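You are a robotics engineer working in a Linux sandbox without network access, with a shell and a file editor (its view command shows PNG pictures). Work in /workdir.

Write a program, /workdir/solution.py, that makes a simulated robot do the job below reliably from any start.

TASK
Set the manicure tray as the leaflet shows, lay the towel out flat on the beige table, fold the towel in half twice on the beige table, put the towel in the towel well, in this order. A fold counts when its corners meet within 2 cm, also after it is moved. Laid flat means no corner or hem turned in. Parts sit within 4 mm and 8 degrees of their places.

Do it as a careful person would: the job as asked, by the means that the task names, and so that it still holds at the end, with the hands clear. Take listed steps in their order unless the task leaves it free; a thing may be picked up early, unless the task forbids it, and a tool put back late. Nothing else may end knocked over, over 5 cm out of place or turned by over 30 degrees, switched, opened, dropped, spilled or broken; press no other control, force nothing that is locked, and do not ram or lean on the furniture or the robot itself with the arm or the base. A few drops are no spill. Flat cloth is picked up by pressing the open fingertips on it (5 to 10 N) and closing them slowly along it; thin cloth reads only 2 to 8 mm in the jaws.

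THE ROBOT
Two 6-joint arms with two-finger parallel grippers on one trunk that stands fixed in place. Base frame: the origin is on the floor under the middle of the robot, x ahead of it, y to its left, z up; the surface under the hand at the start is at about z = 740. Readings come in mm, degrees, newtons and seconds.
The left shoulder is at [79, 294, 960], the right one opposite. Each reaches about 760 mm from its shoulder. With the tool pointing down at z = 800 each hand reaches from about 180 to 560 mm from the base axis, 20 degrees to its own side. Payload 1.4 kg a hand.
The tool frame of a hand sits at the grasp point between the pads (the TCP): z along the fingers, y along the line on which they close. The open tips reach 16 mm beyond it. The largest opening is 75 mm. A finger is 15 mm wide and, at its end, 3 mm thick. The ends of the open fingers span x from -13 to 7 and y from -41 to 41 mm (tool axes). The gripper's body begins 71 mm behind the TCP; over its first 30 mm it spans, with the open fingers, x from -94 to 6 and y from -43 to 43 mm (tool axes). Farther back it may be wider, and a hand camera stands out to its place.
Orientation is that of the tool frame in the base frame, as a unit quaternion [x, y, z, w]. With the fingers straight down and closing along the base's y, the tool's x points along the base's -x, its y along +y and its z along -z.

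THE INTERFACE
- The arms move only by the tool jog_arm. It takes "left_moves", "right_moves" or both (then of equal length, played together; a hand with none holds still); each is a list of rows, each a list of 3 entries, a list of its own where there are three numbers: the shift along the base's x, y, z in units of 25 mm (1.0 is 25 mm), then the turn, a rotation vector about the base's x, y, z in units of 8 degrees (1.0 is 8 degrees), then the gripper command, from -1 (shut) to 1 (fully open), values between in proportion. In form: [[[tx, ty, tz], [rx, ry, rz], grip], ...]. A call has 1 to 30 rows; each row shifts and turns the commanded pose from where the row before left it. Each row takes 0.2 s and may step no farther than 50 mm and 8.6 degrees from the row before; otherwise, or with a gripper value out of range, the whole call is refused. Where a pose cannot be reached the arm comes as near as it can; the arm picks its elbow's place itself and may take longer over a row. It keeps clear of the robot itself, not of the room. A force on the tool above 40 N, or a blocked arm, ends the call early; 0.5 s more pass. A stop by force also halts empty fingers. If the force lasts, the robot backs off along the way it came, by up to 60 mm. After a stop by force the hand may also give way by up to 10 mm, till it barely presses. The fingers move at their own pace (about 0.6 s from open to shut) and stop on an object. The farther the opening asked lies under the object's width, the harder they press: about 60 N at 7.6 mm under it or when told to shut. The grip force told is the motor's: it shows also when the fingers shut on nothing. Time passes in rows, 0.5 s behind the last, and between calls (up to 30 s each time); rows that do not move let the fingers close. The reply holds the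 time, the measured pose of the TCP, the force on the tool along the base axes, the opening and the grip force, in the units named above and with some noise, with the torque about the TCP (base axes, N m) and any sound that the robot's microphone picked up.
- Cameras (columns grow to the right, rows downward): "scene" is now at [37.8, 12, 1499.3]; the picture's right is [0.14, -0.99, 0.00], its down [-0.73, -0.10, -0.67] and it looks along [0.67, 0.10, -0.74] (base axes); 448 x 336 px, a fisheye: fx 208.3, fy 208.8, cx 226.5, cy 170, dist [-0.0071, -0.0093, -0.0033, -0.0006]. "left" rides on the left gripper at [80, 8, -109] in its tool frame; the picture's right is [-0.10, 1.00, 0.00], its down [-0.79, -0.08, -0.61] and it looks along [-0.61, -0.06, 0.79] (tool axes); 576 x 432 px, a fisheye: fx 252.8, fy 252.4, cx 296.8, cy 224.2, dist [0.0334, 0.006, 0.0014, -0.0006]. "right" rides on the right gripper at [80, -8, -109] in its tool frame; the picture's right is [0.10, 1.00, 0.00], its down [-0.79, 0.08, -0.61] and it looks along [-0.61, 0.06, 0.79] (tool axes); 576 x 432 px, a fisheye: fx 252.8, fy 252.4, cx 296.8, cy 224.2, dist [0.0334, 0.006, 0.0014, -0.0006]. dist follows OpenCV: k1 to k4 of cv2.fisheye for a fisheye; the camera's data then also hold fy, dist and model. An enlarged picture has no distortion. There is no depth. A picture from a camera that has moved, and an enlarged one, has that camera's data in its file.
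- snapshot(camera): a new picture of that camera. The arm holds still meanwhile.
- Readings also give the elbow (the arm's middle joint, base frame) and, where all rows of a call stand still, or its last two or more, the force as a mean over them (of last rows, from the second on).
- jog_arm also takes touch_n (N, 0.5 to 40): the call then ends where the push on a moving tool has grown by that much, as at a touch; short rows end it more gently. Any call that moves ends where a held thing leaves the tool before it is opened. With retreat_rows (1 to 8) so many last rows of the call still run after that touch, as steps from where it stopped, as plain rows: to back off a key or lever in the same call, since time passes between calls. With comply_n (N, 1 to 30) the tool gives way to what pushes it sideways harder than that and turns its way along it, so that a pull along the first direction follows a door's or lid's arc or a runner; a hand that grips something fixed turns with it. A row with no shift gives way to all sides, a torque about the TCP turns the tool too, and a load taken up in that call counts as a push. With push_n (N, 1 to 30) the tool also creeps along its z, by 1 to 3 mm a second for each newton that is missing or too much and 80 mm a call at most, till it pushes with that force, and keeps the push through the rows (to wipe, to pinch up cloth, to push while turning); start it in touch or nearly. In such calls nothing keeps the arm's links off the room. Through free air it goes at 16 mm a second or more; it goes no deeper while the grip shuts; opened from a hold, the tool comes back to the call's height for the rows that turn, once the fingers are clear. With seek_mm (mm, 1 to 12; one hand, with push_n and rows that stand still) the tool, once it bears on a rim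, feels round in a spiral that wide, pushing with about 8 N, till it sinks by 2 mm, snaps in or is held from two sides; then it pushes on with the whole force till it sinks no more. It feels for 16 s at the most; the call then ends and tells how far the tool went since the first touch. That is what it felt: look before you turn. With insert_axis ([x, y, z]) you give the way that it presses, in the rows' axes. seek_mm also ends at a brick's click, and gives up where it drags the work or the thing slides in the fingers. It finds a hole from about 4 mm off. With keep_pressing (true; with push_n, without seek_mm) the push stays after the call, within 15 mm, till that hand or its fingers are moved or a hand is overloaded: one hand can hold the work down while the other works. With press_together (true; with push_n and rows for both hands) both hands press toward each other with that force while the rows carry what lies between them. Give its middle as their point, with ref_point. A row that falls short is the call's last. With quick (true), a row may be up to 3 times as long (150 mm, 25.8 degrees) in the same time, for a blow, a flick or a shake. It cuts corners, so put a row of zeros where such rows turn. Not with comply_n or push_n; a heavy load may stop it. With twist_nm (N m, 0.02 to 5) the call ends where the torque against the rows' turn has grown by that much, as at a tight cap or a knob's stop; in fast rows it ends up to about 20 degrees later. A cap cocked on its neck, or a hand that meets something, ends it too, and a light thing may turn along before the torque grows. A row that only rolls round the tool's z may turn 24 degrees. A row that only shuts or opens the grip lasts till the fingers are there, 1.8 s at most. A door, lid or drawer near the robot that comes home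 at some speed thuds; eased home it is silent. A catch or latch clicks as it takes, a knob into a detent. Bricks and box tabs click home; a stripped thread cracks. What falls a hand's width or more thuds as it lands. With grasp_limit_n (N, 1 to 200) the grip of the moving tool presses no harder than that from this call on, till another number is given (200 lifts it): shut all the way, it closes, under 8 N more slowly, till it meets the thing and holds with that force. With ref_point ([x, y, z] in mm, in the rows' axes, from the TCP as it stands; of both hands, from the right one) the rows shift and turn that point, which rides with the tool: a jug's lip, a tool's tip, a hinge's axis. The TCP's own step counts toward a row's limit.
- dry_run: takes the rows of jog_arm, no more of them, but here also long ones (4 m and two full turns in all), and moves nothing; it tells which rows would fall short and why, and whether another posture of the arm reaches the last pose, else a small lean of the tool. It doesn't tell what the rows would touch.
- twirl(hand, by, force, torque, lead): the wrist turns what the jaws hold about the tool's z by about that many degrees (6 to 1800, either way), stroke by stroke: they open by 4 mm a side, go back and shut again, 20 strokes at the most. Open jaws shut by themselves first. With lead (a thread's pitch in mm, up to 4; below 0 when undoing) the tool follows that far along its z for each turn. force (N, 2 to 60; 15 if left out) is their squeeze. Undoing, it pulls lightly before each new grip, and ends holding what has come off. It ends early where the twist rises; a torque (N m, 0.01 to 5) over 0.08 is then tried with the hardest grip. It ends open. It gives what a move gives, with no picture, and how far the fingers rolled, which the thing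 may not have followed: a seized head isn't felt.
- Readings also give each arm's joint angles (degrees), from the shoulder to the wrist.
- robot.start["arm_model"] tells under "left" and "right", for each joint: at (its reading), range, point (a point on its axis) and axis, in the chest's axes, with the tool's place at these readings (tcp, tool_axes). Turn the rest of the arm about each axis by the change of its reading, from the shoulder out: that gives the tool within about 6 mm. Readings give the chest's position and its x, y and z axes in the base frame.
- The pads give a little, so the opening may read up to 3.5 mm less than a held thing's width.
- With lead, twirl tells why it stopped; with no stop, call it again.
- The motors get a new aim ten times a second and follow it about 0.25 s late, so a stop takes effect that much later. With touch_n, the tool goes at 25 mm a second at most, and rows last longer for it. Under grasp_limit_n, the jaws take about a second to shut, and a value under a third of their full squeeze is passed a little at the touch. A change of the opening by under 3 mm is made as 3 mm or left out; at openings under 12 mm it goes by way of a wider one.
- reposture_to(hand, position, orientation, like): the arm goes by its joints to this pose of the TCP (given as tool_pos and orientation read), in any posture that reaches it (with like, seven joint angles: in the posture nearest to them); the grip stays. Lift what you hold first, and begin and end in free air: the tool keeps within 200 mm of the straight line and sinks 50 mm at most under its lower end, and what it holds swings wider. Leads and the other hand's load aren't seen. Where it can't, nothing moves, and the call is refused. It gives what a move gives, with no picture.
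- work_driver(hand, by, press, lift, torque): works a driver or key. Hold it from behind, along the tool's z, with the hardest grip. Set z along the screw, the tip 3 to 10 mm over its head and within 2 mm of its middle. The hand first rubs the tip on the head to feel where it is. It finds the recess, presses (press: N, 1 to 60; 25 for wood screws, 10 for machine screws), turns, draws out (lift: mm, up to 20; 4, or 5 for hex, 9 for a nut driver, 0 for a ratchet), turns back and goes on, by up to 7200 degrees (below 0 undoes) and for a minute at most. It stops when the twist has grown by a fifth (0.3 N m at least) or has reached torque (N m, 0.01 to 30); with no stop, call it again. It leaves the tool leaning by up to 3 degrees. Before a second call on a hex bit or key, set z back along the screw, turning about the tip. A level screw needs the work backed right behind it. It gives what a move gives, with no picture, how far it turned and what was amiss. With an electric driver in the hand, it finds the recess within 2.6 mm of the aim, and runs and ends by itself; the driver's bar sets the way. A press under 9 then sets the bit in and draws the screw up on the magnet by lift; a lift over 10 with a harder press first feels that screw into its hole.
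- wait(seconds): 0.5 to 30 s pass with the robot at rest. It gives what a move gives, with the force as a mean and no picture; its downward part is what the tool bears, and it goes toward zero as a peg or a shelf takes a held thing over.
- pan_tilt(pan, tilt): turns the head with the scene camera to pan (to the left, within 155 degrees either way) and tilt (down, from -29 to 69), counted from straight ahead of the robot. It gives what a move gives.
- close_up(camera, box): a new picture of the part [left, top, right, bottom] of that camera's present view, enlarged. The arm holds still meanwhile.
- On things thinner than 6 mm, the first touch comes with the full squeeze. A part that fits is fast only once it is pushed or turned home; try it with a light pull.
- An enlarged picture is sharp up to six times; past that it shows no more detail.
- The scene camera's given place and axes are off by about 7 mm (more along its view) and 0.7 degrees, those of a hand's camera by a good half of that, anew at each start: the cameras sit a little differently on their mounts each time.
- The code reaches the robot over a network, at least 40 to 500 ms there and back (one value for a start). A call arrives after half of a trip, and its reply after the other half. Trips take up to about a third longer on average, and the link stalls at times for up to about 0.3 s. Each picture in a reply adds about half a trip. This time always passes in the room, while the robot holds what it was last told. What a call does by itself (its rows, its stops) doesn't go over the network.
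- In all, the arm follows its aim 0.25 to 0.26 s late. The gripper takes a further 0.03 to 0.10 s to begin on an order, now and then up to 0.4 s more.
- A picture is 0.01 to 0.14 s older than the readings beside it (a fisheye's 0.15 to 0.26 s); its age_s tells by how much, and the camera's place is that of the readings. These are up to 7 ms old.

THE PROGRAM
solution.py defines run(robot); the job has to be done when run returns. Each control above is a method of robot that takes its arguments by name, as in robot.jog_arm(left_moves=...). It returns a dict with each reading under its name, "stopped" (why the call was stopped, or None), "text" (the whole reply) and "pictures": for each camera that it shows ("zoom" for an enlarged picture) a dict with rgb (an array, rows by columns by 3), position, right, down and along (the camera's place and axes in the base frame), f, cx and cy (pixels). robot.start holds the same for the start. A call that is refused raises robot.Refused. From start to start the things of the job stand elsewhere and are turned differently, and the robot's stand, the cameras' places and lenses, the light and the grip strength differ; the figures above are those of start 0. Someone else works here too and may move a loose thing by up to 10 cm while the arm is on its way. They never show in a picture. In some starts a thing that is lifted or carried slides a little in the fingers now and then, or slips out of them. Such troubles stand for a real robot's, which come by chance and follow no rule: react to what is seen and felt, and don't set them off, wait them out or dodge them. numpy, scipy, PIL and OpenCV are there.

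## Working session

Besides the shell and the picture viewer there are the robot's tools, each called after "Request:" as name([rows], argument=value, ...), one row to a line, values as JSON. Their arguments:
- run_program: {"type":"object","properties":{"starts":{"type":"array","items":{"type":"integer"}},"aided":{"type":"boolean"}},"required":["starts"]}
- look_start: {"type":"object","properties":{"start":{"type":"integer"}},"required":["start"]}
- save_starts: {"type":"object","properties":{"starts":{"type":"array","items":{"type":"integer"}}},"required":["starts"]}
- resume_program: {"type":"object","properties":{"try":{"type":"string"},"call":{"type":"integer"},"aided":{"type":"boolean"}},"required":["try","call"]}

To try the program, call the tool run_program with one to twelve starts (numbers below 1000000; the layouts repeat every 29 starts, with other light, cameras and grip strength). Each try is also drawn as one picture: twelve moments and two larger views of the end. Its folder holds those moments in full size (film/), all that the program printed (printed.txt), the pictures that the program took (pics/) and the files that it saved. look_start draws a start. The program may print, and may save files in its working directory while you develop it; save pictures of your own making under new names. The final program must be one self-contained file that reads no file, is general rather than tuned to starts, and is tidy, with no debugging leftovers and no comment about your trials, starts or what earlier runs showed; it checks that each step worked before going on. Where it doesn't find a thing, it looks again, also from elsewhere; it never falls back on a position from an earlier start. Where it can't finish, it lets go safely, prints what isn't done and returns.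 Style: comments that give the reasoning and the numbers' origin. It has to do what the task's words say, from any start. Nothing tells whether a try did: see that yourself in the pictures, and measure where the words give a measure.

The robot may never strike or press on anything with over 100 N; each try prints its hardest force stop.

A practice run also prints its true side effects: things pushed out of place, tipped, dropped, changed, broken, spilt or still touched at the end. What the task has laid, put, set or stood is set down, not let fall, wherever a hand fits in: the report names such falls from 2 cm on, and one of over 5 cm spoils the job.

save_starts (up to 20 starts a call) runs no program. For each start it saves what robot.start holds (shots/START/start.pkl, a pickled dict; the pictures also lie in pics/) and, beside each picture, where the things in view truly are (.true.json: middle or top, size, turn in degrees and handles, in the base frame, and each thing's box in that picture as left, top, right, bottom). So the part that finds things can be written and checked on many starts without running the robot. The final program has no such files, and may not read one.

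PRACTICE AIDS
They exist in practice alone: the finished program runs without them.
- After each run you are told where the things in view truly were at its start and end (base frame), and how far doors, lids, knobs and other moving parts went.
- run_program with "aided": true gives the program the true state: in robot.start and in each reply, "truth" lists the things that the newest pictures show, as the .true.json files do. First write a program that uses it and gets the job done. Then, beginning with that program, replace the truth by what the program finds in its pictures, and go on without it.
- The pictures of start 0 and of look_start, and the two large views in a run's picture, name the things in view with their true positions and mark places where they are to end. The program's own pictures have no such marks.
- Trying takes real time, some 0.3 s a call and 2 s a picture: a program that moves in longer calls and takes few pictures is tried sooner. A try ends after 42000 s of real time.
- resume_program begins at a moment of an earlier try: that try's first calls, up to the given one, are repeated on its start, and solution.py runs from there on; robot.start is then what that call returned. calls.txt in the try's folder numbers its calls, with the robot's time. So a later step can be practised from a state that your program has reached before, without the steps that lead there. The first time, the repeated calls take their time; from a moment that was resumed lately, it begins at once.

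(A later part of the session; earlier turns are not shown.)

```bash
cd /workdir; cat src/a_geom.py src/b_cam.py src/e_arm.py
```

```text
import contextlib
import math
import re
import time

import cv2
import numpy as np
from scipy import ndimage, optimize, spatial
from scipy.sparse import csgraph
from scipy.spatial.transform import Rotation

TABLE_Z = 740.0
UP = np.array([0.0, 0.0, 1.0])
DOWN_TOOL = np.diag([-1.0, 1.0, -1.0])      # fingers down, closing along the base's y


def unit(v):
    v = np.asarray(v, float)
    return v / (np.linalg.norm(v) + 1e-12)


def at(xy, z):
    return np.array([xy[0], xy[1], z], float)


def direction(v):
    return np.degrees(np.arctan2(v[..., 1], v[..., 0]))


def left_of(v):
    return np.array([-v[1], v[0]])


def rot(vec):
    """Rotation matrix of a rotation vector in radians."""
    return cv2.Rodrigues(np.asarray(vec, float).reshape(3, 1))[0]


def rotvec(R):
    return Rotation.from_matrix(R).as_rotvec()


def about(axis, deg):
    """Rotation matrices about a base axis, for one angle or an array of them."""
    c, s = np.cos(np.radians(deg)), np.sin(np.radians(deg))
    R, i, j = np.zeros(np.shape(deg) + (3, 3)), (axis + 1) % 3, (axis + 2) % 3
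    R[..., axis, axis], R[..., i, i], R[..., j, j], R[..., j, i], R[..., i, j] = 1.0, c, c, s, -s
    return R


def rx(deg):
    return about(0, deg)


def ry(deg):
    return about(1, deg)


def rz(deg):
    return about(2, deg)


def combinations(*values):
    """Every combination of the given values, as one array for each."""
    return [grid.ravel() for grid in np.meshgrid(*values, indexing="ij")]


def wrap(deg, period=360.0):
    return (deg + period / 2) % period - period / 2


def tool_R(yaw=0.0, pitch=0.0, roll=0.0):
    """Tool axes: fingers down, tipped outward by pitch and sideways by roll, then turned by yaw."""
    return rz(yaw) @ ry(np.negative(pitch)) @ rx(roll) @ DOWN_TOOL


# Link lengths and joint ranges are those of robot.start["arm_model"], moved to
# the posture in which the upper arm stands upright and the tool points down.
SIDE = {"left": 1.0, "right": -1.0}
UPPER_ARM = 264.0
FOREARM = np.array([245.0, 0.0, 60.0])
WRIST_DROP = 74.0
TCP_FROM_WRIST = np.array([44.0, 0.0, 166.3])
JOINT_LOW = np.array([-148.0, -88.0, -88.0, -178.0, -88.0, -118.0])
JOINT_HIGH = np.array([148.0, 118.0, 85.0, -2.0, 88.0, 118.0])


def forward(hand, q, links=False):
    """The tool's place and axes at six angles about the base's own axes (or at many such sets)."""
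    R = rz(q[..., 0])
    shoulder = np.array([60.0, 300.0 * SIDE[hand], 960.0]) + R[..., 0] * 20.0
    R = R @ ry(q[..., 1])
    elbow = shoulder + R[..., 2] * UPPER_ARM
    R = R @ ry(q[..., 2])
    pitch_joint = elbow + R @ FOREARM
    R = R @ ry(q[..., 3])
    wrist, outward = pitch_joint - R[..., 2] * WRIST_DROP, R[..., 0]
    R = R @ rx(q[..., 4]) @ rz(q[..., 5]) @ DOWN_TOOL
    p = wrist + R @ TCP_FROM_WRIST
    return (p, R, (shoulder, elbow, pitch_joint, wrist, outward)) if links else (p, R)


def inverse(hand, p, R):
    """Joint angles (elbow up) for tool poses. One out of reach gives a straight elbow."""
    w = p - R @ TCP_FROM_WRIST - np.array([60.0, 300.0 * SIDE[hand], 960.0])
    q1 = np.arctan2(w[..., 1], w[..., 0])
    M = rz(-np.degrees(q1)) @ R @ DOWN_TOOL
    q5 = np.arcsin(np.clip(-M[..., 1, 2], -1, 1))
    pitch = np.arctan2(M[..., 0, 2], M[..., 2, 2])
    q6 = np.arctan2(M[..., 1, 0], M[..., 1, 1])
    r = np.hypot(w[..., 0], w[..., 1]) - 20.0 + WRIST_DROP * np.sin(pitch)
    z = w[..., 2] + WRIST_DROP * np.cos(pitch)
    fore = math.hypot(FOREARM[0], FOREARM[2])
    c = np.clip((r * r + z * z - UPPER_ARM ** 2 - fore ** 2) / (2 * UPPER_ARM * fore), -1, 1)
    bend = np.arccos(c)
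    q2 = np.arctan2(r, z) - np.arctan2(fore * np.sin(bend), UPPER_ARM + fore * c)
    q3 = bend - math.atan2(FOREARM[0], FOREARM[2])
    return np.degrees(np.stack([q1, q2, q3, pitch - q2 - q3, q5, q6], -1))


def joint_margin(q):
    """Degrees to the nearest joint limit; a nearly straight elbow counts as one."""
    bend = q[..., 2] + math.degrees(math.atan2(FOREARM[0], FOREARM[2]))
    return np.minimum(np.minimum(q - JOINT_LOW, JOINT_HIGH - q).min(-1), (bend - 14.0) / 2)


class View:
    """One picture with its camera: maps between pixels and the base frame."""

    def __init__(self, pic):
        self.rgb = np.asarray(pic["rgb"])
        self.p = np.array(pic["position"], float)
        u, _, vt = np.linalg.svd(np.column_stack([pic["right"], pic["down"], pic["along"]]))
        self.R = u @ vt
        self.f = np.array([pic["f"], pic.get("fy", pic["f"])], float)
        self.c = np.array([pic["cx"], pic["cy"]], float)
        self.dist = np.array(pic["dist"], float) if pic.get("model") == "fisheye" else None

    def _bend(self, theta):
        t2, k = theta * theta, self.dist
        return theta * (1 + t2 * (k[0] + t2 * (k[1] + t2 * (k[2] + t2 * k[3]))))

    def pixels(self, X):
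        """Pixels of points given in the camera's own axes."""
        if self.dist is None:
            return X[..., :2] / np.maximum(X[..., 2:], 1e-3) * self.f + self.c
        r = np.hypot(X[..., 0], X[..., 1]) + 1e-9
        theta = np.minimum(np.arctan2(r, X[..., 2]), 1.6)
        return X[..., :2] * (self._bend(theta) / r)[..., None] * self.f + self.c

    def project(self, P):
        return self.pixels((np.asarray(P, float) - self.p) @ self.R)

    def own_rays(self, px):
        m = (np.asarray(px, float) - self.c) / self.f
        r = np.linalg.norm(m, axis=-1, keepdims=True) + 1e-9
        theta = np.arctan(r) if self.dist is None else r.copy()
        if self.dist is not None:
            for _ in range(8):
                theta = np.minimum(theta + r - self._bend(theta), 1.6)
        return np.concatenate([m / r * np.sin(theta), np.cos(theta)], -1)

    def rays(self, px):
        return self.own_rays(px) @ self.R.T

    def on_plane(self, px, z):
        d = self.rays(px)
        return self.p + d * ((z - self.p[2]) / np.minimum(d[..., 2], -1e-3))[..., None]

    def inside(self, px, border=2):
        h, w = self.rgb.shape[:2]
        return ((px[..., 0] >= border) & (px[..., 0] <= w - 1 - border)
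                & (px[..., 1] >= border) & (px[..., 1] <= h - 1 - border))


class Trouble(Exception):
    """A step did not work; the caller looks again and retries, or gives up."""


class NoWay(Trouble):
    """A move was not begun, because no clear way for it was found."""


def between(a, b, t):
    """The pose a fraction t of the way from pose a to pose b."""
    return a[0] + (b[0] - a[0]) * t, rot(rotvec(b[1] @ a[1].T) * t) @ a[1]


def pose_gap(a, b):
    cos = (np.sum(a[1] * b[1]) - 1) / 2
    return np.linalg.norm(b[0] - a[0]), math.degrees(math.acos(max(-1.0, min(1.0, cos))))


def line(poses, step, turn=6.0):
    """Poses along straight lines through the given ones, one for each row of 0.2 s."""
    out = []
    for a, b in zip(poses[:-1], poses[1:]):
        mm, deg = pose_gap(a, b)
        n = int(max(mm / step, deg / turn)) + 1
        out += [between(a, b, (i + 1) / n) for i in range(n)]
    return out


def grip_for(opening):
    return float(np.clip(opening / 37.5 - 1, -1, 1))


def friction(q):
    """Degrees by which each joint trails its command either way, and by which it sags; read off the arm.

    At the shoulder and at the wrist's pitch both grow with the lever (in m) of the weight beyond."""
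    r = np.radians(q)
    hand = -0.125 * math.sin(r[1] + r[2] + r[3])
    whole = 0.264 * math.sin(r[1]) + 0.252 * math.cos(r[1] + r[2] - 0.24) + hand
    return (np.array([0.35, max(0.1 + 3.35 * whole, 0.6), 1.05, 0.78 + 3.3 * abs(hand), 0.85, 0.85]),
            np.array([0.0, -0.55 * whole, 0.0, -0.1, 0.0, 0.0]))


STIFFNESS = np.array([80.0, 80.0, 80.0, 10.0, 10.0, 10.0])      # each joint gives way like a spring, N m per radian
EMPTY = 1.5                                     # jaws that read less than this hold nothing
TIP = 16.0                                      # the fingertips' reach beyond the TCP
# Corrections of an arm, all found anew from pictures of the tray: six joint zeros, their
# play and their sag (degrees), the shift (mm) and lean (degrees) of the arm's foot, and the
# shift and turn of the camera on its mount. Their usual values, and their spread:
CORRECTION_START = np.r_[np.zeros(6), -0.16, -0.08, -0.03, -0.02, -0.12, -0.08,
                         -0.1, 0.25, 0.35, -0.85, -0.5, 0.0, 0.0, 0.0, 0.0, 0.0, -1.0, np.zeros(6)]
CORRECTION_SPREAD = np.r_[[3.0] * 6, [0.06] * 6, [0.3] * 6, [5.0] * 3, [0.4] * 2, [3.5] * 3, [0.35] * 3]


def corrected_joints(q, lean, fix):
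    """True joint angles from those read: each joint sags in step with the weight's lever on it."""
    r = np.radians(q)
    pitch = r[1] + r[2] + r[3]
    lever = np.array([r[0], math.sin(r[1]), math.cos(r[1] + r[2]), math.sin(pitch), math.sin(r[4]) * math.cos(pitch),
                      math.sin(pitch) * math.sin(r[5]) + math.cos(pitch) * math.cos(r[5]) * math.sin(r[4])])
    return q + fix[:6] + fix[6:12] * lean + fix[12:18] * lever


def footing(hand, fix):
    """Turn and shift that take the arm's own frame to the frame of the table."""
    foot, R = np.array([60.0, 300.0 * SIDE[hand], 900.0]), rx(fix[21]) @ ry(fix[22])
    return R, foot + fix[18:21] - R @ foot


def drive(plans, **options):
    """Plays commanded joint angles and grips, {arm: (commands, grips)}, for one arm or both."""
    arms = list(plans)
    todo = [{arm: (forward(arm.hand, plans[arm][0][k]), float(plans[arm][1][k])) for arm in arms}
            for k in range(len(plans[arms[0]][0]))]
    while todo:
        steps, last = [], {arm: (arm.command, arm.grip) for arm in arms}
        for step in todo:
            # A row may be 50 mm and 8.6 degrees long at the most.
            n = int(max(max(mm / 48.0, deg / 8.3) for mm, deg in (pose_gap(last[arm][0], step[arm][0]) for arm in arms))) + 1
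            steps += [{arm: (between(last[arm][0], step[arm][0], (i + 1) / n), step[arm][1]) for arm in arms} for i in range(n)]
            last = step
        count = math.ceil(len(steps) / math.ceil(len(steps) / 30))
        moves = {arm.hand + "_moves": jog_rows(arm.command, [step[arm] for step in steps[:count]]) for arm in arms}
        reply = arms[0].robot.jog_arm(**moves, **options)
        for arm in arms:
            arm.command, arm.grip = steps[count - 1][arm]
            arm.read(reply)
        why = reply.get("stopped") or next((text for name, text in reply.items() if "out of reach" in name), None)
        if why:
            for arm in (arms[0], arms[0].other):
                arm.resume(reply)
            # Cloth that settles in the jaws ends a call just as a thing that falls out does.
            if "left the tool" not in why or min(arm.opening for arm in arms) < EMPTY:
                raise Trouble("the arm stopped: %s" % why)
            count = int(re.search(r"row (\d+)", why).group(1))
        todo = steps[count:]


def allowed(ways):
    """Whether the robot's self-check passes these runs of true joint angles, {arm: joints}."""
    moves = {}
    for arm, joints in ways.items():
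        picks = np.linspace(0, len(joints) - 1, min(len(joints), 30)).round().astype(int)
        moves[arm.hand + "_moves"] = jog_rows(arm.command, [(forward(arm.hand, arm.to_reading(joints[k])), arm.grip) for k in picks])
    try:
        return "would meet" not in arm.robot.dry_run(**moves)["text"]
    except arm.robot.Refused:
        return True


def jog_rows(pose, steps):
    rows = []
    for (p, R), grip in steps:
        rows.append([((p - pose[0]) / 25).tolist(), (np.degrees(rotvec(R @ pose[1].T)) / 8).tolist(), grip])
        pose = p, R
    return rows


class Arm:
    """Moves one arm through true poses, making up for its reading errors and its friction."""

    def __init__(self, robot, hand):
        self.robot, self.hand, self.other = robot, hand, None
        self.set_fix(CORRECTION_START.copy())
        self.grip = 1.0
        self.load = np.zeros((0, 4))            # spheres (tool axes, radius) over what it carries
        self.command = self._read_pose(robot.start)
        self.lead = np.zeros(6)                 # how far the command leads each joint, as a share of its friction
        self.read(robot.start)
        view = View(robot.start["pictures"][hand])
        p, R = self.command
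        self.mount = R.T @ (view.p - p), R.T @ view.R

    def set_fix(self, fix):
        self.fix, self.foot = fix, footing(self.hand, fix)

    def _read_pose(self, reply):
        return (np.array(reply[self.hand + "_tool_pos"], float),
                Rotation.from_quat(reply[self.hand + "_orientation"]).as_matrix())

    def read(self, reply):
        self.reply = {name: value for name, value in reply.items() if name.startswith(self.hand)}
        self.q = inverse(self.hand, *self._read_pose(reply))
        self.lag = inverse(self.hand, *self.command) - self.q
        self.trail, self.sag = friction(self.q)
        self.opening = float(reply[self.hand + "_opening"])
        self.force = np.array(reply[self.hand + "_contact_force"], float)

    def resume(self, reply):
        """A stop of either arm leaves both commands unknown; gives the present pose as a new one."""
        self.command, self.lead = self._read_pose(reply), np.zeros(6)
        try:
            reply = self.robot.reposture_to(hand=self.hand, position=self.command[0].tolist(),
                                            orientation=list(reply[self.hand + "_orientation"]),
                                            like=list(reply[self.hand + "_joint angles"]))
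        except self.robot.Refused:
            pass
        self.read(reply)

    @property
    def lean(self):
        """Which way each joint's play is taken up, from -1 to 1."""
        return np.clip((self.lag - self.sag) / (0.5 * self.trail), -1, 1)

    def joints(self):
        return corrected_joints(self.q, self.lean, self.fix)

    def forward(self, q):
        p, axes = forward(self.hand, np.asarray(q))
        return p @ self.foot[0].T + self.foot[1], self.foot[0] @ axes

    def inverse(self, p, axes):
        return inverse(self.hand, (p - self.foot[1]) @ self.foot[0], self.foot[0].T @ axes)

    def pose(self):
        return self.forward(self.joints())

    def heading(self, p):
        return math.degrees(math.atan2(p[1] - 300.0 * SIDE[self.hand], p[0] - 60.0))

    def camera_in_tool(self, fix=None):
        fix = self.fix if fix is None else fix
        return self.mount[0] + fix[23:26], rot(np.radians(fix[26:29])) @ self.mount[1]

    def to_reading(self, q_true, lean=0.0):
        return q_true - (corrected_joints(q_true, lean, self.fix) - q_true)

    def margin(self, q):
        """Degrees left to the nearest joint limit at true joint angles, less for poses out of reach."""
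        return joint_margin(q - self.fix[:6])

    def commands(self, joints, start=None):
        """Commands that lead each joint through true angles by most of its friction lag."""
        out, last = [], self.joints() if start is None else start
        for q in joints:
            moving = np.abs(q - last) > 0.04
            self.lead, last = np.where(moving, 0.85 * np.sign(q - last), self.lead), np.where(moving, q, last)
            trail, sag = friction(q)
            out.append(np.clip(self.to_reading(q, self.lead) + sag + self.lead * trail, JOINT_LOW + [1, 1, 20, 1, 1, 1], JOINT_HIGH - 1))
        return out

    def play(self, joints, opening=None, still=1, **options):
        commands = self.commands(joints)
        commands += commands[-1:] * still
        drive({self: (commands, [self.grip if opening is None else grip_for(opening)] * len(commands))}, **options)

    def solve(self, poses):
        joints = self.inverse(*map(np.array, zip(*poses)))
        if self.margin(joints).min() < -2:
            raise NoWay("a pose on the way is out of reach")
        return list(joints)

    def through(self, poses, step=25.0, turn=6.0, opening=None, still=1, **options):
        """Straight lines from where the tool is through true poses; step is mm a row."""
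        self.play(self.solve(line([self.pose()] + list(poses), step, turn)), opening, still, **options)

    def curve(self, corners, step=35.0, start=None):
        """Joint angles on straight lines in joint space, easing in and out."""
        joints, last = [], self.joints() if start is None else start
        for q in corners:
            mm, deg = pose_gap(forward(self.hand, last), forward(self.hand, q))
            n = int(1.3 * max(mm / step, deg / 7.0, np.abs(q - last).max() / 8.0)) + 1
            joints += [last + (q - last) * (k - 0.08 * math.sin(2 * math.pi * k)) for k in np.arange(1, n + 1) / n]
            last = q
        return joints

    def swing(self, corners, opening=None, step=35.0):
        self.play(self.curve(corners, step), opening)

    def settle(self, p, R, mm=0.8, tries=5):
        """Brings the tool at rest to a true pose in free air, joint by joint."""
        want = self.solve([(p, R)])[0]
        for _ in range(tries):
            far, deg = pose_gap(self.pose(), (p, R))
            if far < mm and deg < 0.6 * mm:
                break
            miss = want - self.joints()
            # A joint that is already pulled the right way needs only the missing
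            # angle; one that has to turn back must cross its dead band first.
            pull = (self.lag - self.sag) / self.trail
            there = np.abs(miss) < np.array([0.05, 0.05, 0.06, 0.12, 0.15, 0.25])
            self.lead = np.where(there, 0.7 * pull, np.where(pull * np.sign(miss) > 0.5, pull, 0.7 * np.sign(miss)))
            drive({self: ([self.q + np.where(there, 0.0, miss) + self.sag + self.lead * self.trail] * 2, [self.grip] * 2)})
        return pose_gap(self.pose(), (p, R))[0]

    def pressing(self, force):
        """How far each joint's command must run ahead to push with this force at the fingertips."""
        q = self.joints()
        p, R = self.forward(q + np.vstack([np.zeros(6), 0.01 * np.eye(6)]))
        tips = p + R[..., 2] * TIP
        torque = (tips[1:] - tips[0]) @ np.asarray(force, float) / math.radians(0.01) / 1000
        return np.degrees(torque / STIFFNESS)

    def jaws(self, opening, rows=2, **options):
        """Sets the opening in mm while the arm holds still."""
        self.grip = grip_for(opening)
        still = [[[0, 0, 0], [0, 0, 0], self.grip]] * rows
        self.read(self.robot.jog_arm(**{self.hand + "_moves": still}, **options))
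        return self.opening

    def _placed(self, pic):
        view = View(pic)
        p, R = self.pose()
        mount_p, mount_R = self.camera_in_tool()
        view.p, view.R = p + R @ mount_p, R @ mount_R
        return view

    def look(self):
        """A picture from the hand's camera, with the camera's corrected place."""
        return self._placed(self.robot.snapshot(camera=self.hand)["pictures"][self.hand])

    def look_closely(self, view, points, border=12):
        """An enlarged picture of the part of a view that holds these points."""
        box = box_around(view, points, border, 96)
        return self._placed(self.robot.close_up(camera=self.hand, box=box)["pictures"]["zoom"])


def box_around(view, points, border, least):
    """A square box inside the picture; least is the side at which enlarging stays sharp."""
    px = view.project(points)
    low, high = px.min(0), px.max(0)
    size = np.array(view.rgb.shape[1::-1], float)
    half = min(max((high - low).max() / 2 + border, least / 2), size.min() / 2 - 1)
    middle = np.clip((low + high) / 2, half, size - half - 1)
    return [int(round(v)) for v in np.r_[middle - half, middle + half]]
```

```bash
cd /workdir; cat src/f_room.py src/i_find.py
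```

```text
def hand_shape():
    """Spheres (x, y, z, radius; tool axes) over the shut gripper, and how each moves as it opens.

    A finger is a wedge: its back edge slants to x = -94 and it thickens from 3 to 33 mm."""
    spheres = []
    for z, back in ((16, -9), (8, -14), (-1, -21), (-10, -30), (-19, -40), (-28, -52), (-37, -70), (-46, -94), (-57, -94)):
        for x in np.linspace(back, 6, int((6 - back) / 13) + 2):
            spheres += [(x, side * y, z, 0, side) for y in (0, 3 + 0.4 * (16 - z)) for side in (-0.5, 0.5)]
    spheres = [(x, 2 * y, z, r, side) for x, y, z, r, side in spheres]
    spheres += [(x, y, -73, 14, 0) for x in (-82, -56, -30, -6) for y in (-33, -11, 11, 33)]       # rail
    spheres += [(-44, 0, z, 31, 0) for z in (-100, -130, -160)] + [(-82, 0, -100, 18, 0)]          # motors
    spheres += [(x, 0, -124, 12, 0) for x in (10, 35, 60)] + [(88, y, -120, 17, 0) for y in (-8, 8)]  # camera
    return np.array(spheres, float)


HAND_SHAPE = hand_shape()
LOW_THINGS = ("board", "file holder", "pusher holder", "tray")


def arm_shapes(arm, joints, opening):
    """Spheres over the hand, what it carries and the links, for each set of joint angles.

    The centres come twice: where they truly are, and where the robot reads them to be."""
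    own = np.vstack([HAND_SHAPE[:, :3] + HAND_SHAPE[:, 4:] * [0, opening, 0], arm.load[:, :3]])
    both = np.array([joints, np.subtract(joints, arm.fix[:6])])
    p, R, (shoulder, elbow, joint, wrist, outward) = forward(arm.hand, both, links=True)
    links = [wrist + 35 * outward, wrist + 62 * outward, joint, joint + 45 * outward, (shoulder + 2 * elbow) / 3]
    links += [elbow + t * (joint - elbow) for t in (0.0, 0.2, 0.4, 0.6, 0.8)]
    centres = np.concatenate([own @ np.swapaxes(R, -1, -2) + p[..., None, :], np.stack(links, -2)], -2)
    centres[0] = centres[0] @ arm.foot[0].T + arm.foot[1]
    return centres, np.r_[HAND_SHAPE[:, 3], arm.load[:, 3], 36, 36, 44, 36, 44, 52, 48, 44, 42, 42]


def gaps_to(solids, centres, radii):
    gaps, middles = np.full(len(centres), 999.0), centres[:, :len(HAND_SHAPE)].mean(1)
    for solid in solids:
        # The whole hand lies within 170 mm of its middle; farther things can only meet the links.
        near = solid.distance(middles) < 230
        gaps = np.minimum(gaps, (solid.distance(centres[:, -10:]) - radii[-10:]).min(1))
        if near.any():
            gaps[near] = np.minimum(gaps[near], (solid.distance(centres[near]) - radii).min(1))
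    return gaps


def gaps_between(shapes, other):
    """Gaps from many postures of one arm to one of the other, less 10 mm for their sway.

    The robot's self-check keeps a hand some 20 to 30 mm farther off the other arm's links."""
    def coarse(centres, radii):
        # Every fifth of the fingers' points will do for this.
        some = (radii > 0) | (np.arange(len(radii)) % 5 == 0)
        return centres[..., some, :], (radii + np.r_[np.zeros(len(radii) - 10), [16] * 5, [26] * 5])[some]

    (own, radii), (far, far_radii) = coarse(*shapes), coarse(*other)
    apart = [(spatial.distance.cdist(a.reshape(-1, 3), b) - far_radii).min(1) for a, b in zip(own, far)]
    return (np.min(apart, 0).reshape(-1, len(radii)) - radii).min(1) - 10


def nearness(gaps):
    """Cost of coming near things; under 6 mm it outweighs all else."""
    return 0.04 * np.clip(25 - gaps, 0, None) ** 2 + 1000 * (gaps < 6)


def strain(arm, joints):
    """Cost of coming near the joints' limits."""
    return 0.15 * np.clip(10 - arm.margin(np.asarray(joints)), 0, None) ** 2


class Solid:
    """A box, or a cylinder about its own z, that the arms keep clear of."""

    def __init__(self, centre, R, half, cylinder=False):
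        self.centre, self.R, self.half, self.cylinder = np.array(centre, float), R, np.array(half, float), cylinder

    def distance(self, points):
        d = np.abs((points - self.centre) @ self.R)
        if self.cylinder:
            d = np.stack([np.hypot(d[..., 0], d[..., 1]) - self.half[0], d[..., 2] - self.half[2]], -1)
        else:
            d = d - self.half
        return np.linalg.norm(np.maximum(d, 0), axis=-1) + np.minimum(d.max(-1), 0)


def upright_box(low, high):
    return Solid((np.array(low) + high) / 2, np.eye(3), (np.array(high) - low) / 2)


class Room:
    """What stands around the arms, and ways between it."""

    def __init__(self, arms):
        self.arms = arms
        self.solids = {}
        self.caution = 0.0
        # The robot's own beam, mast and arm feet, as far as its self-check keeps an arm off them.
        self.body = [upright_box([-100, -440, 745], [163, 440, 856]), Solid([10, 0, 1200], np.eye(3), [63, 63, 400], True)]
        self.body += [Solid([60, 300 * side, 920], np.eye(3), [60, 60, 75], True) for side in SIDE.values()]

    @contextlib.contextmanager
    def careful(self, mm):
        """Meanwhile every gap counts as so much less; for ways that the self-check has refused."""
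        self.caution = mm
        try:
            yield
        finally:
            self.caution = 0.0

    def floor(self, points, margin):
        """Height of the table, or of the low things on it, under these points; edges count margin mm wider."""
        height = np.full(points.shape[:-1], TABLE_Z)
        for name in LOW_THINGS:
            if name in self.solids:
                solid = self.solids[name]
                own = (points[..., :2] - solid.centre[:2]) @ solid.R[:2, :2]
                height[(np.abs(own) < solid.half[:2] + margin).all(-1)] = solid.centre[2] + solid.half[2]
                if name == "tray":
                    height[(np.abs(own - WELL_CENTRE) < WELL_HALF - margin).all(-1)] = TABLE_Z + TRAY_FLOOR
        return height

    def other_arm(self, arm):
        centres, radii = arm_shapes(arm.other, [arm.other.joints()], arm.other.opening)
        return centres[:, 0], radii

    def gaps(self, arm, joints, opening, skip=()):
        """For each set of joint angles the least distance to anything, the other arm included."""
        gaps, shapes = self.gaps_to_things(arm, joints, opening, skip)
        return np.minimum(gaps, gaps_between(shapes, self.other_arm(arm)) - self.caution)

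    def gaps_to_things(self, arm, joints, opening, skip=()):
        (centres, read), radii = shapes = arm_shapes(arm, joints, opening)
        # The fingertips have to work near the table, so there the gap counts from their
        # own level: it is only asked that the rest of the hand stays higher up.
        slack = np.zeros(len(radii))
        slack[:len(HAND_SHAPE)] = np.clip(HAND_SHAPE[:, 2] + 40, 0, 56) * 0.5
        slack[len(HAND_SHAPE):len(HAND_SHAPE) + len(arm.load)] = 30
        # The self-check goes by the joints' readings, not by their true angles.
        return np.min([(centres[..., 2] - radii + slack).min(1) - TABLE_Z,
                       gaps_to([solid for name, solid in self.solids.items() if name not in skip], centres, radii) - self.caution / 3,
                       gaps_to(self.body, centres, radii) + 12, gaps_to(self.body, read, radii) - 4 - self.caution], 0), shapes

    def route(self, arm, goal, opening, start=None, skip=(), keep=25.0):
        """Corners in joint space of a short way to goal that keeps so many mm off things.

        The shortest way through a set of likely and random postures is tried leg by leg."""
        start = arm.joints() if start is None else start
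        ends = self.gaps(arm, [start, goal], opening, skip)
        ends_p = arm.forward([start, goal])[0]

        def clear(joints):
            away = np.linalg.norm(arm.forward(joints)[0][:, None] - ends_p, axis=2)
            need = np.minimum(keep, (np.minimum(ends, 12.0) - 3.0 + 0.1 * away).min(1))
            return self.gaps(arm, joints, opening, skip) >= need

        def raised(q, mm):
            p, R = arm.forward(q)
            for lean in (0, 15, 30):
                heading = rz(arm.heading(p))
                up = arm.inverse(p + mm * UP, heading @ ry(-lean) @ heading.T @ R)
                if arm.margin(up) > 2:
                    return up
            return q

        if clear(arm.curve([goal], 25.0, start)).all():
            return [goal]
        rng = np.random.default_rng(0)
        vias = [raised(q, mm) for q in (start, (start + goal) / 2, goal) for mm in (40, 90, 160)]
        vias += [np.array([q[0], -10, -5, -20, 0, q[5]]) for q in (start, goal)]
        vias += [start + (goal - start) * rng.uniform() + rng.normal(0, 0.3 + k / 70, 6) * [20, 20, 20, 25, 20, 40]
                 - [0, 12, 0, 0, 0, 0] for k in range(90)]
        vias += [arm.inverse(p + rng.normal(0, 50, 3) + 50 * UP, R) for p, R in map(arm.forward, (start, goal)) for _ in range(25)]
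        vias = np.array(vias)[arm.margin(np.array(vias)) > 2]
        nodes = np.vstack([start, goal, vias[clear(vias)]])
        cost = spatial.distance.squareform(spatial.distance.pdist(nodes * [1, 1, 1, 0.6, 0.6, 0.3]) + 8.0)
        tried = set()
        for _ in range(60):
            before = csgraph.dijkstra(cost, indices=1, return_predecessors=True)[1]
            if before[0] < 0:
                break
            way = [0]
            while way[-1] != 1:
                way.append(before[way[-1]])
            for a, b in zip(way[:-1], way[1:]):
                if (a, b) not in tried and not clear(arm.curve([nodes[b]], 25.0, nodes[a])).all():
                    cost[a, b] = cost[b, a] = 0.0
                    break
                tried.add((a, b))
            else:
                return list(nodes[way[1:]])
        if keep < 25:
            raise NoWay("no clear way for the %s arm" % arm.hand)
        first, last = (self.way_out(arm, q, opening, skip) for q in (start, goal))
        return first[1:] + self.route(arm, last[-1], opening, first[-1], skip, 12.0) + last[-2::-1]

    def way_out(self, arm, q, opening, skip):
        """Small steps out of a tight place, each to where the arm is freest."""
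        rng, way, gap = np.random.default_rng(0), [q], self.gaps(arm, [q], opening, skip)[0]
        for _ in range(14):
            tries = np.array([t for t in way[-1] + rng.normal(0, 1, (60, 6)) * [1.2, 1.5, 2, 3, 3, 4] if arm.margin(t) > 0] or way[-1:])
            gaps = self.gaps(arm, tries, opening, skip)
            if gap > 50 or gaps.max() <= gap:
                break
            way, gap = way + [tries[gaps.argmax()]], gaps.max()
        return way

    def travel(self, arm, goal, opening=None, step=35.0, skip=(), then=()):
        """Goes to goal on a way that the self-check passes, as it must the joint angles that then follow."""
        for caution in (0.0, 12.0, 30.0):
            with self.careful(caution):
                corners = self.route(arm, goal, max(arm.opening, opening or 0.0), skip=skip)
            if allowed({arm: arm.curve(corners, step) + list(then)}):
                return arm.swing(corners, opening, step)
        raise NoWay("the %s arm would meet the robot itself" % arm.hand)


BOARD = Shape([(0, 150, "slate"), (8, 150, "slate")], depth=70 / 150)
HOLDERS = {"file holder": (113, 40), "pusher holder": (-35, -40)}       # on the board, from its middle
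LEAFLET = Shape([(0, 210, "white"), (297, 210, "white")], depth=0.004)
SEEN = 0.3                                      # true fits have a quality of 0.4 to 0.8, false ones up to 0.25


def shifts(xs, ys):
    return np.transpose(combinations(xs, ys, [0.0]))


def finger_mask(view, pose, opening, holding):
    """Where the gripper hides things from its own camera. What it holds is hidden by the fingers' fronts alone."""
    mask = np.zeros(view.rgb.shape[:2], np.float32)
    x, y, z, _, side = HAND_SHAPE.T
    points = np.c_[x - 1, y + side * (opening + 2), z - 1]
    rail = np.transpose(combinations([-90, 7], np.arange(-60, 61, 20), [-100, -69]))
    for piece in [points[(side == s) & ((x > 5) | (not holding))] for s in (-0.5, 0.5)] + [rail]:
        cv2.fillConvexPoly(mask, cv2.convexHull(view.project(piece @ pose[1].T + pose[0]).round().astype(np.int32)), 1.0)
    return mask if holding else cv2.dilate(mask, np.ones((9, 9)))


class Finder:
    """Finds the parts and what stands round them, and keeps the room's picture of them."""

    def __init__(self, rig):
        self.rig, self.room = rig, rig.room
        self.parts, self.board = {}, None

    def note(self, name, part):
        """Enters a part as standing or lying there; None while it is in a hand."""
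        self.parts[name] = part
        self.room.solids.pop(name, None)
        if part:
            self.room.solids[name] = part.solid()

    def head_sight(self, points):
        return Sight(self.rig.close_view(points), self.rig.table_colour(), self.room, 2.5)

    def head_sights(self, low, high):
        """Enlarged pictures of a part of the table, in tiles of at most 300 mm."""
        xs, ys = (np.linspace(a, b, math.ceil((b - a) / 300) + 1) for a, b in zip(low, high))
        return [self.head_sight(np.transpose(combinations(xs[i:i + 2], ys[j:j + 2], [TABLE_Z, TABLE_Z + 70])))
                for i in range(len(xs) - 1) for j in range(len(ys) - 1)]

    def hand_sight(self, arm, doubt=0.01):
        view = arm.look()
        fingers = finger_mask(view, arm.pose(), arm.opening, len(arm.load) > 0)
        bare = shifts(np.arange(self.rig.front + 10, 900, 6), np.arange(-700, self.rig.side, 6)) + TABLE_Z * UP
        px = view.project(bare[self.room.floor(bare, 15.0) == TABLE_Z])
        px = px[view.inside(px) & (np.linalg.norm(px - view.c, axis=1) < 290) & (sample(fingers, px) == 0)]
        px = np.unique(px.astype(int) // 6, axis=0) * 6
        return Sight(view, commonest(view.rgb[px[:, 1], px[:, 0]]), self.room, doubt, (view, fingers), 1.5 * (len(arm.load) > 0))

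    def closer(self, arm, sight, thing):
        return Sight(arm.look_closely(sight.view, thing.corners()), sight.table, self.room, sight.doubt, sight.fingers, sight.shade)

    @staticmethod
    def best_of(guesses, sights, grid, mm, prior, count, reaches=(10, 6, 4, 3, 2, 1.5)):
        """Slides each guess over a grid, and fits the few that come out best."""
        scores = [guess.scan(sights, grid, mm) for guess in guesses]
        best = np.argsort([-score.max() for score in scores])[:count]
        return max((Thing(guesses[k].shape, guesses[k].p + grid[scores[k].argmax()], guesses[k].R).fitted(sights, prior, reaches)
                    for k in best), key=lambda thing: thing.quality)

    def find_board(self):
        """Finds the board with its two holders, anywhere before the right arm."""
        sight = self.head_sight(np.transpose(combinations([self.rig.front, 720], [-560, -80], [TABLE_Z])))
        guesses = [Thing(BOARD, [self.rig.front + 200, -300, TABLE_Z], rz(turn)) for turn in range(-40, 41, 4)]
        board = self.best_of(guesses, [sight], shifts(np.arange(-120, 151, 10), np.arange(-200, 181, 10)), 6.0,
                             spread(np.eye(3), (30, 30, 0.1), (0.1, 0.1, 6)), 3)
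        if board.quality < 0.15:
            raise Trouble("the board is not in view")
        self.board, self.room.solids["board"] = board, Solid(board.middle, board.R, np.r_[BOARD.half, 4])
        for name, xy in HOLDERS.items():
            self.room.solids[name] = Solid(board.p + board.R @ at(xy, 14), board.R, [15, 15, 14])

    def find_leaflet(self):
        """Finds the leaflet, which stands behind the board and leans back by 27 degrees."""
        guesses = [Thing(LEAFLET, self.board.p + [245, 115, 0], rz(turn) @ ry(27) @ rz(90)) for turn in range(-28, 29, 4)]
        sight, prior = self.head_sight(np.vstack([guess.corners() for guess in guesses])), spread(np.eye(3), (30, 30, 1), (2, 2, 6))
        leaflet = self.best_of(guesses, [sight], shifts(np.arange(-30, 41, 5), np.arange(-70, 71, 5)), 6.0, prior, 3, (10, 6, 4))
        # Its printed frame looks much like its edges, so fits are begun on either side.
        leaflet = max((Thing(LEAFLET, leaflet.p + shift, leaflet.R).fitted([sight], prior, (8, 6, 4, 4))
                       for shift in shifts(np.arange(-20, 41, 10), (-10, 0, 10))), key=lambda thing: thing.quality)
        self.room.solids["leaflet"] = leaflet.solid()
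        return leaflet

    def rested(self, part, sights):
        """Fits a part again; one that is nearly upright or level is just so, as it rests on something flat."""
        shape, R, middle = part.shape, part.R, part.middle
        tilt = next((angle for angle in (0, 90) if abs(part.tilt - angle) < 7), None)
        if tilt is None:
            return part.fitted(sights, spread(np.eye(3), (6, 6, 3), 5))
        R = rot(unit(np.cross(UP, R[:, 2])) * math.radians(tilt - part.tilt)) @ R
        if tilt == 0:
            # In a holder or a hole the foot is 18 mm under the rim.
            floor = self.room.floor(part.p, 0.0)
            middle[2] = floor - HOLE_DEPTH * (floor > part.p[2] + 9) + shape.height / 2
        else:
            R = R @ rz(wrap(direction(R[2]), 90))
            middle[2] = self.room.floor(middle, 0.0) + shape.half[1]
        return Thing(shape, middle - R[:, 2] * shape.height / 2, R).fitted(sights, spread(np.eye(3), (6, 6, 1.5), (1 + tilt / 60,) * 2 + (10,)))

    def search(self, name, sights, low, high):
        """Looks for a part, standing or lying, wherever the sights agree on a patch of its key paint."""
        shape, found = SHAPES[name], []
        spins = [0] if shape.depth is None else range(0, 90 if shape.depth == 1 else 180, 15)
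        grid = np.dstack(np.meshgrid(np.arange(low[0], high[0], 4.0), np.arange(low[1], high[1], 4.0), [0.0]))
        floor = self.room.floor(grid, 0.0)
        floor[floor > TABLE_Z + TRAY_TOP] -= HOLE_DEPTH
        for turns, foot in (([rz(spin) for spin in spins], 0), ([rz(yaw) @ ry(90) @ rz(90) for yaw in range(0, 360, 15)], shape.half[1])):
            points = grid + (floor + foot + shape.key[1] * turns[0][2, 2])[..., None] * UP
            shown = np.array([sight.shows(points) for sight in sights])
            votes = (shown * [sight.match(PAINTS[shape.key[0]], points) for sight in sights]).sum(0) / (shown.sum(0) + 0.5)
            # A large patch of the paint is the towel or the clothes.
            votes = cv2.GaussianBlur(votes, (0, 0), 1.2) - 1.2 * cv2.blur(votes, (23, 23))
            peaks = (votes == ndimage.maximum_filter(votes, 9)) & (votes > max(0.05, 0.4 * votes.max()))
            for point in points[peaks][np.argsort(-votes[peaks])[:3]]:
                near = [sight for sight in sights if sight.shows(point)]
                guesses = [Thing(shape, point - R[:, 2] * shape.key[1], R) for R in turns]
                best = self.best_of(guesses, near, shifts(*[np.arange(-16, 17, 4)] * 2), 2.5, spread(np.eye(3), (10, 10, 4), 15), 3)
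                found.append(self.rested(best, near))
                if found[-1].quality > 0.55:
                    return found[-1]
        return max(found, key=lambda part: part.quality, default=None)

    def look_down_on(self, arm, target):
        """A sight of the target from 330 mm, in the half of the picture that the fingers leave free."""
        turn, pitch = combinations(range(-60, 61, 20), range(-10, 41, 10))
        R = tool_R(arm.heading(target) + turn, pitch)
        joints = arm.inverse(at(target, TABLE_Z + 20) - R @ (330 * unit([-0.31, 0, 0.95]) + arm.mount[0]), R)
        cost = 0.2 * np.abs(turn) + np.abs(pitch) + 999 * (arm.margin(joints) < 6) + 999 * (self.room.gaps(arm, joints, 75.0) < 30)
        if cost.min() > 999:
            raise NoWay("no place to look from")
        self.room.travel(arm, joints[cost.argmin()], 75.0, 45.0)
        arm.jaws(75)
        return self.hand_sight(arm, 2.0)

    def survey(self, names):
        """Makes sure where these parts are. Those that are not where they were are looked for, from the head
        and from a hand: first round the board, then all over the table. Returns those that are not found."""
        rig, middle = self.rig, self.board.middle[:2]
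        for wide, low, high, targets in (
                (False, (rig.front - 10, middle[1] - 380), middle + (350, 130), middle + [(-80, -120), (140, -60), (120, -230)]),
                (True, (rig.front - 10, -760), (790, rig.side), [(330, -540), (520, -330), (310, -200), rig.tray[:2]])):
            rig.rest_both()
            rig.overview()
            known = [name for name in names if self.parts.get(name)]
            sights = self.head_sights(low, high)
            names = [name for name in names if name not in known or self.parts[name].fitted(
                sights + [self.head_sight(self.parts[name].corners())] * (not any(s.shows(self.parts[name].middle) for s in sights)),
                spread(np.eye(3), 1.0, 1.0), (4, 2)).quality < SEEN]
            if not names:
                break
            # Till they are found, they may be anywhere, and as tall as the tallest.
            self.room.solids["unknown"] = upright_box(at(low, TABLE_Z), at(high, TABLE_Z + 125))
            for target in targets:
                with contextlib.suppress(Trouble):
                    sights.append(self.look_down_on(rig.arms["right"], target))
            del self.room.solids["unknown"]
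            for name in names:
                part = self.search(name, sights, low, high)
                self.note(name, part if part and part.quality > SEEN else None)
            names = [name for name in names if not self.parts[name]]
            if not names:
                break
        return names
```

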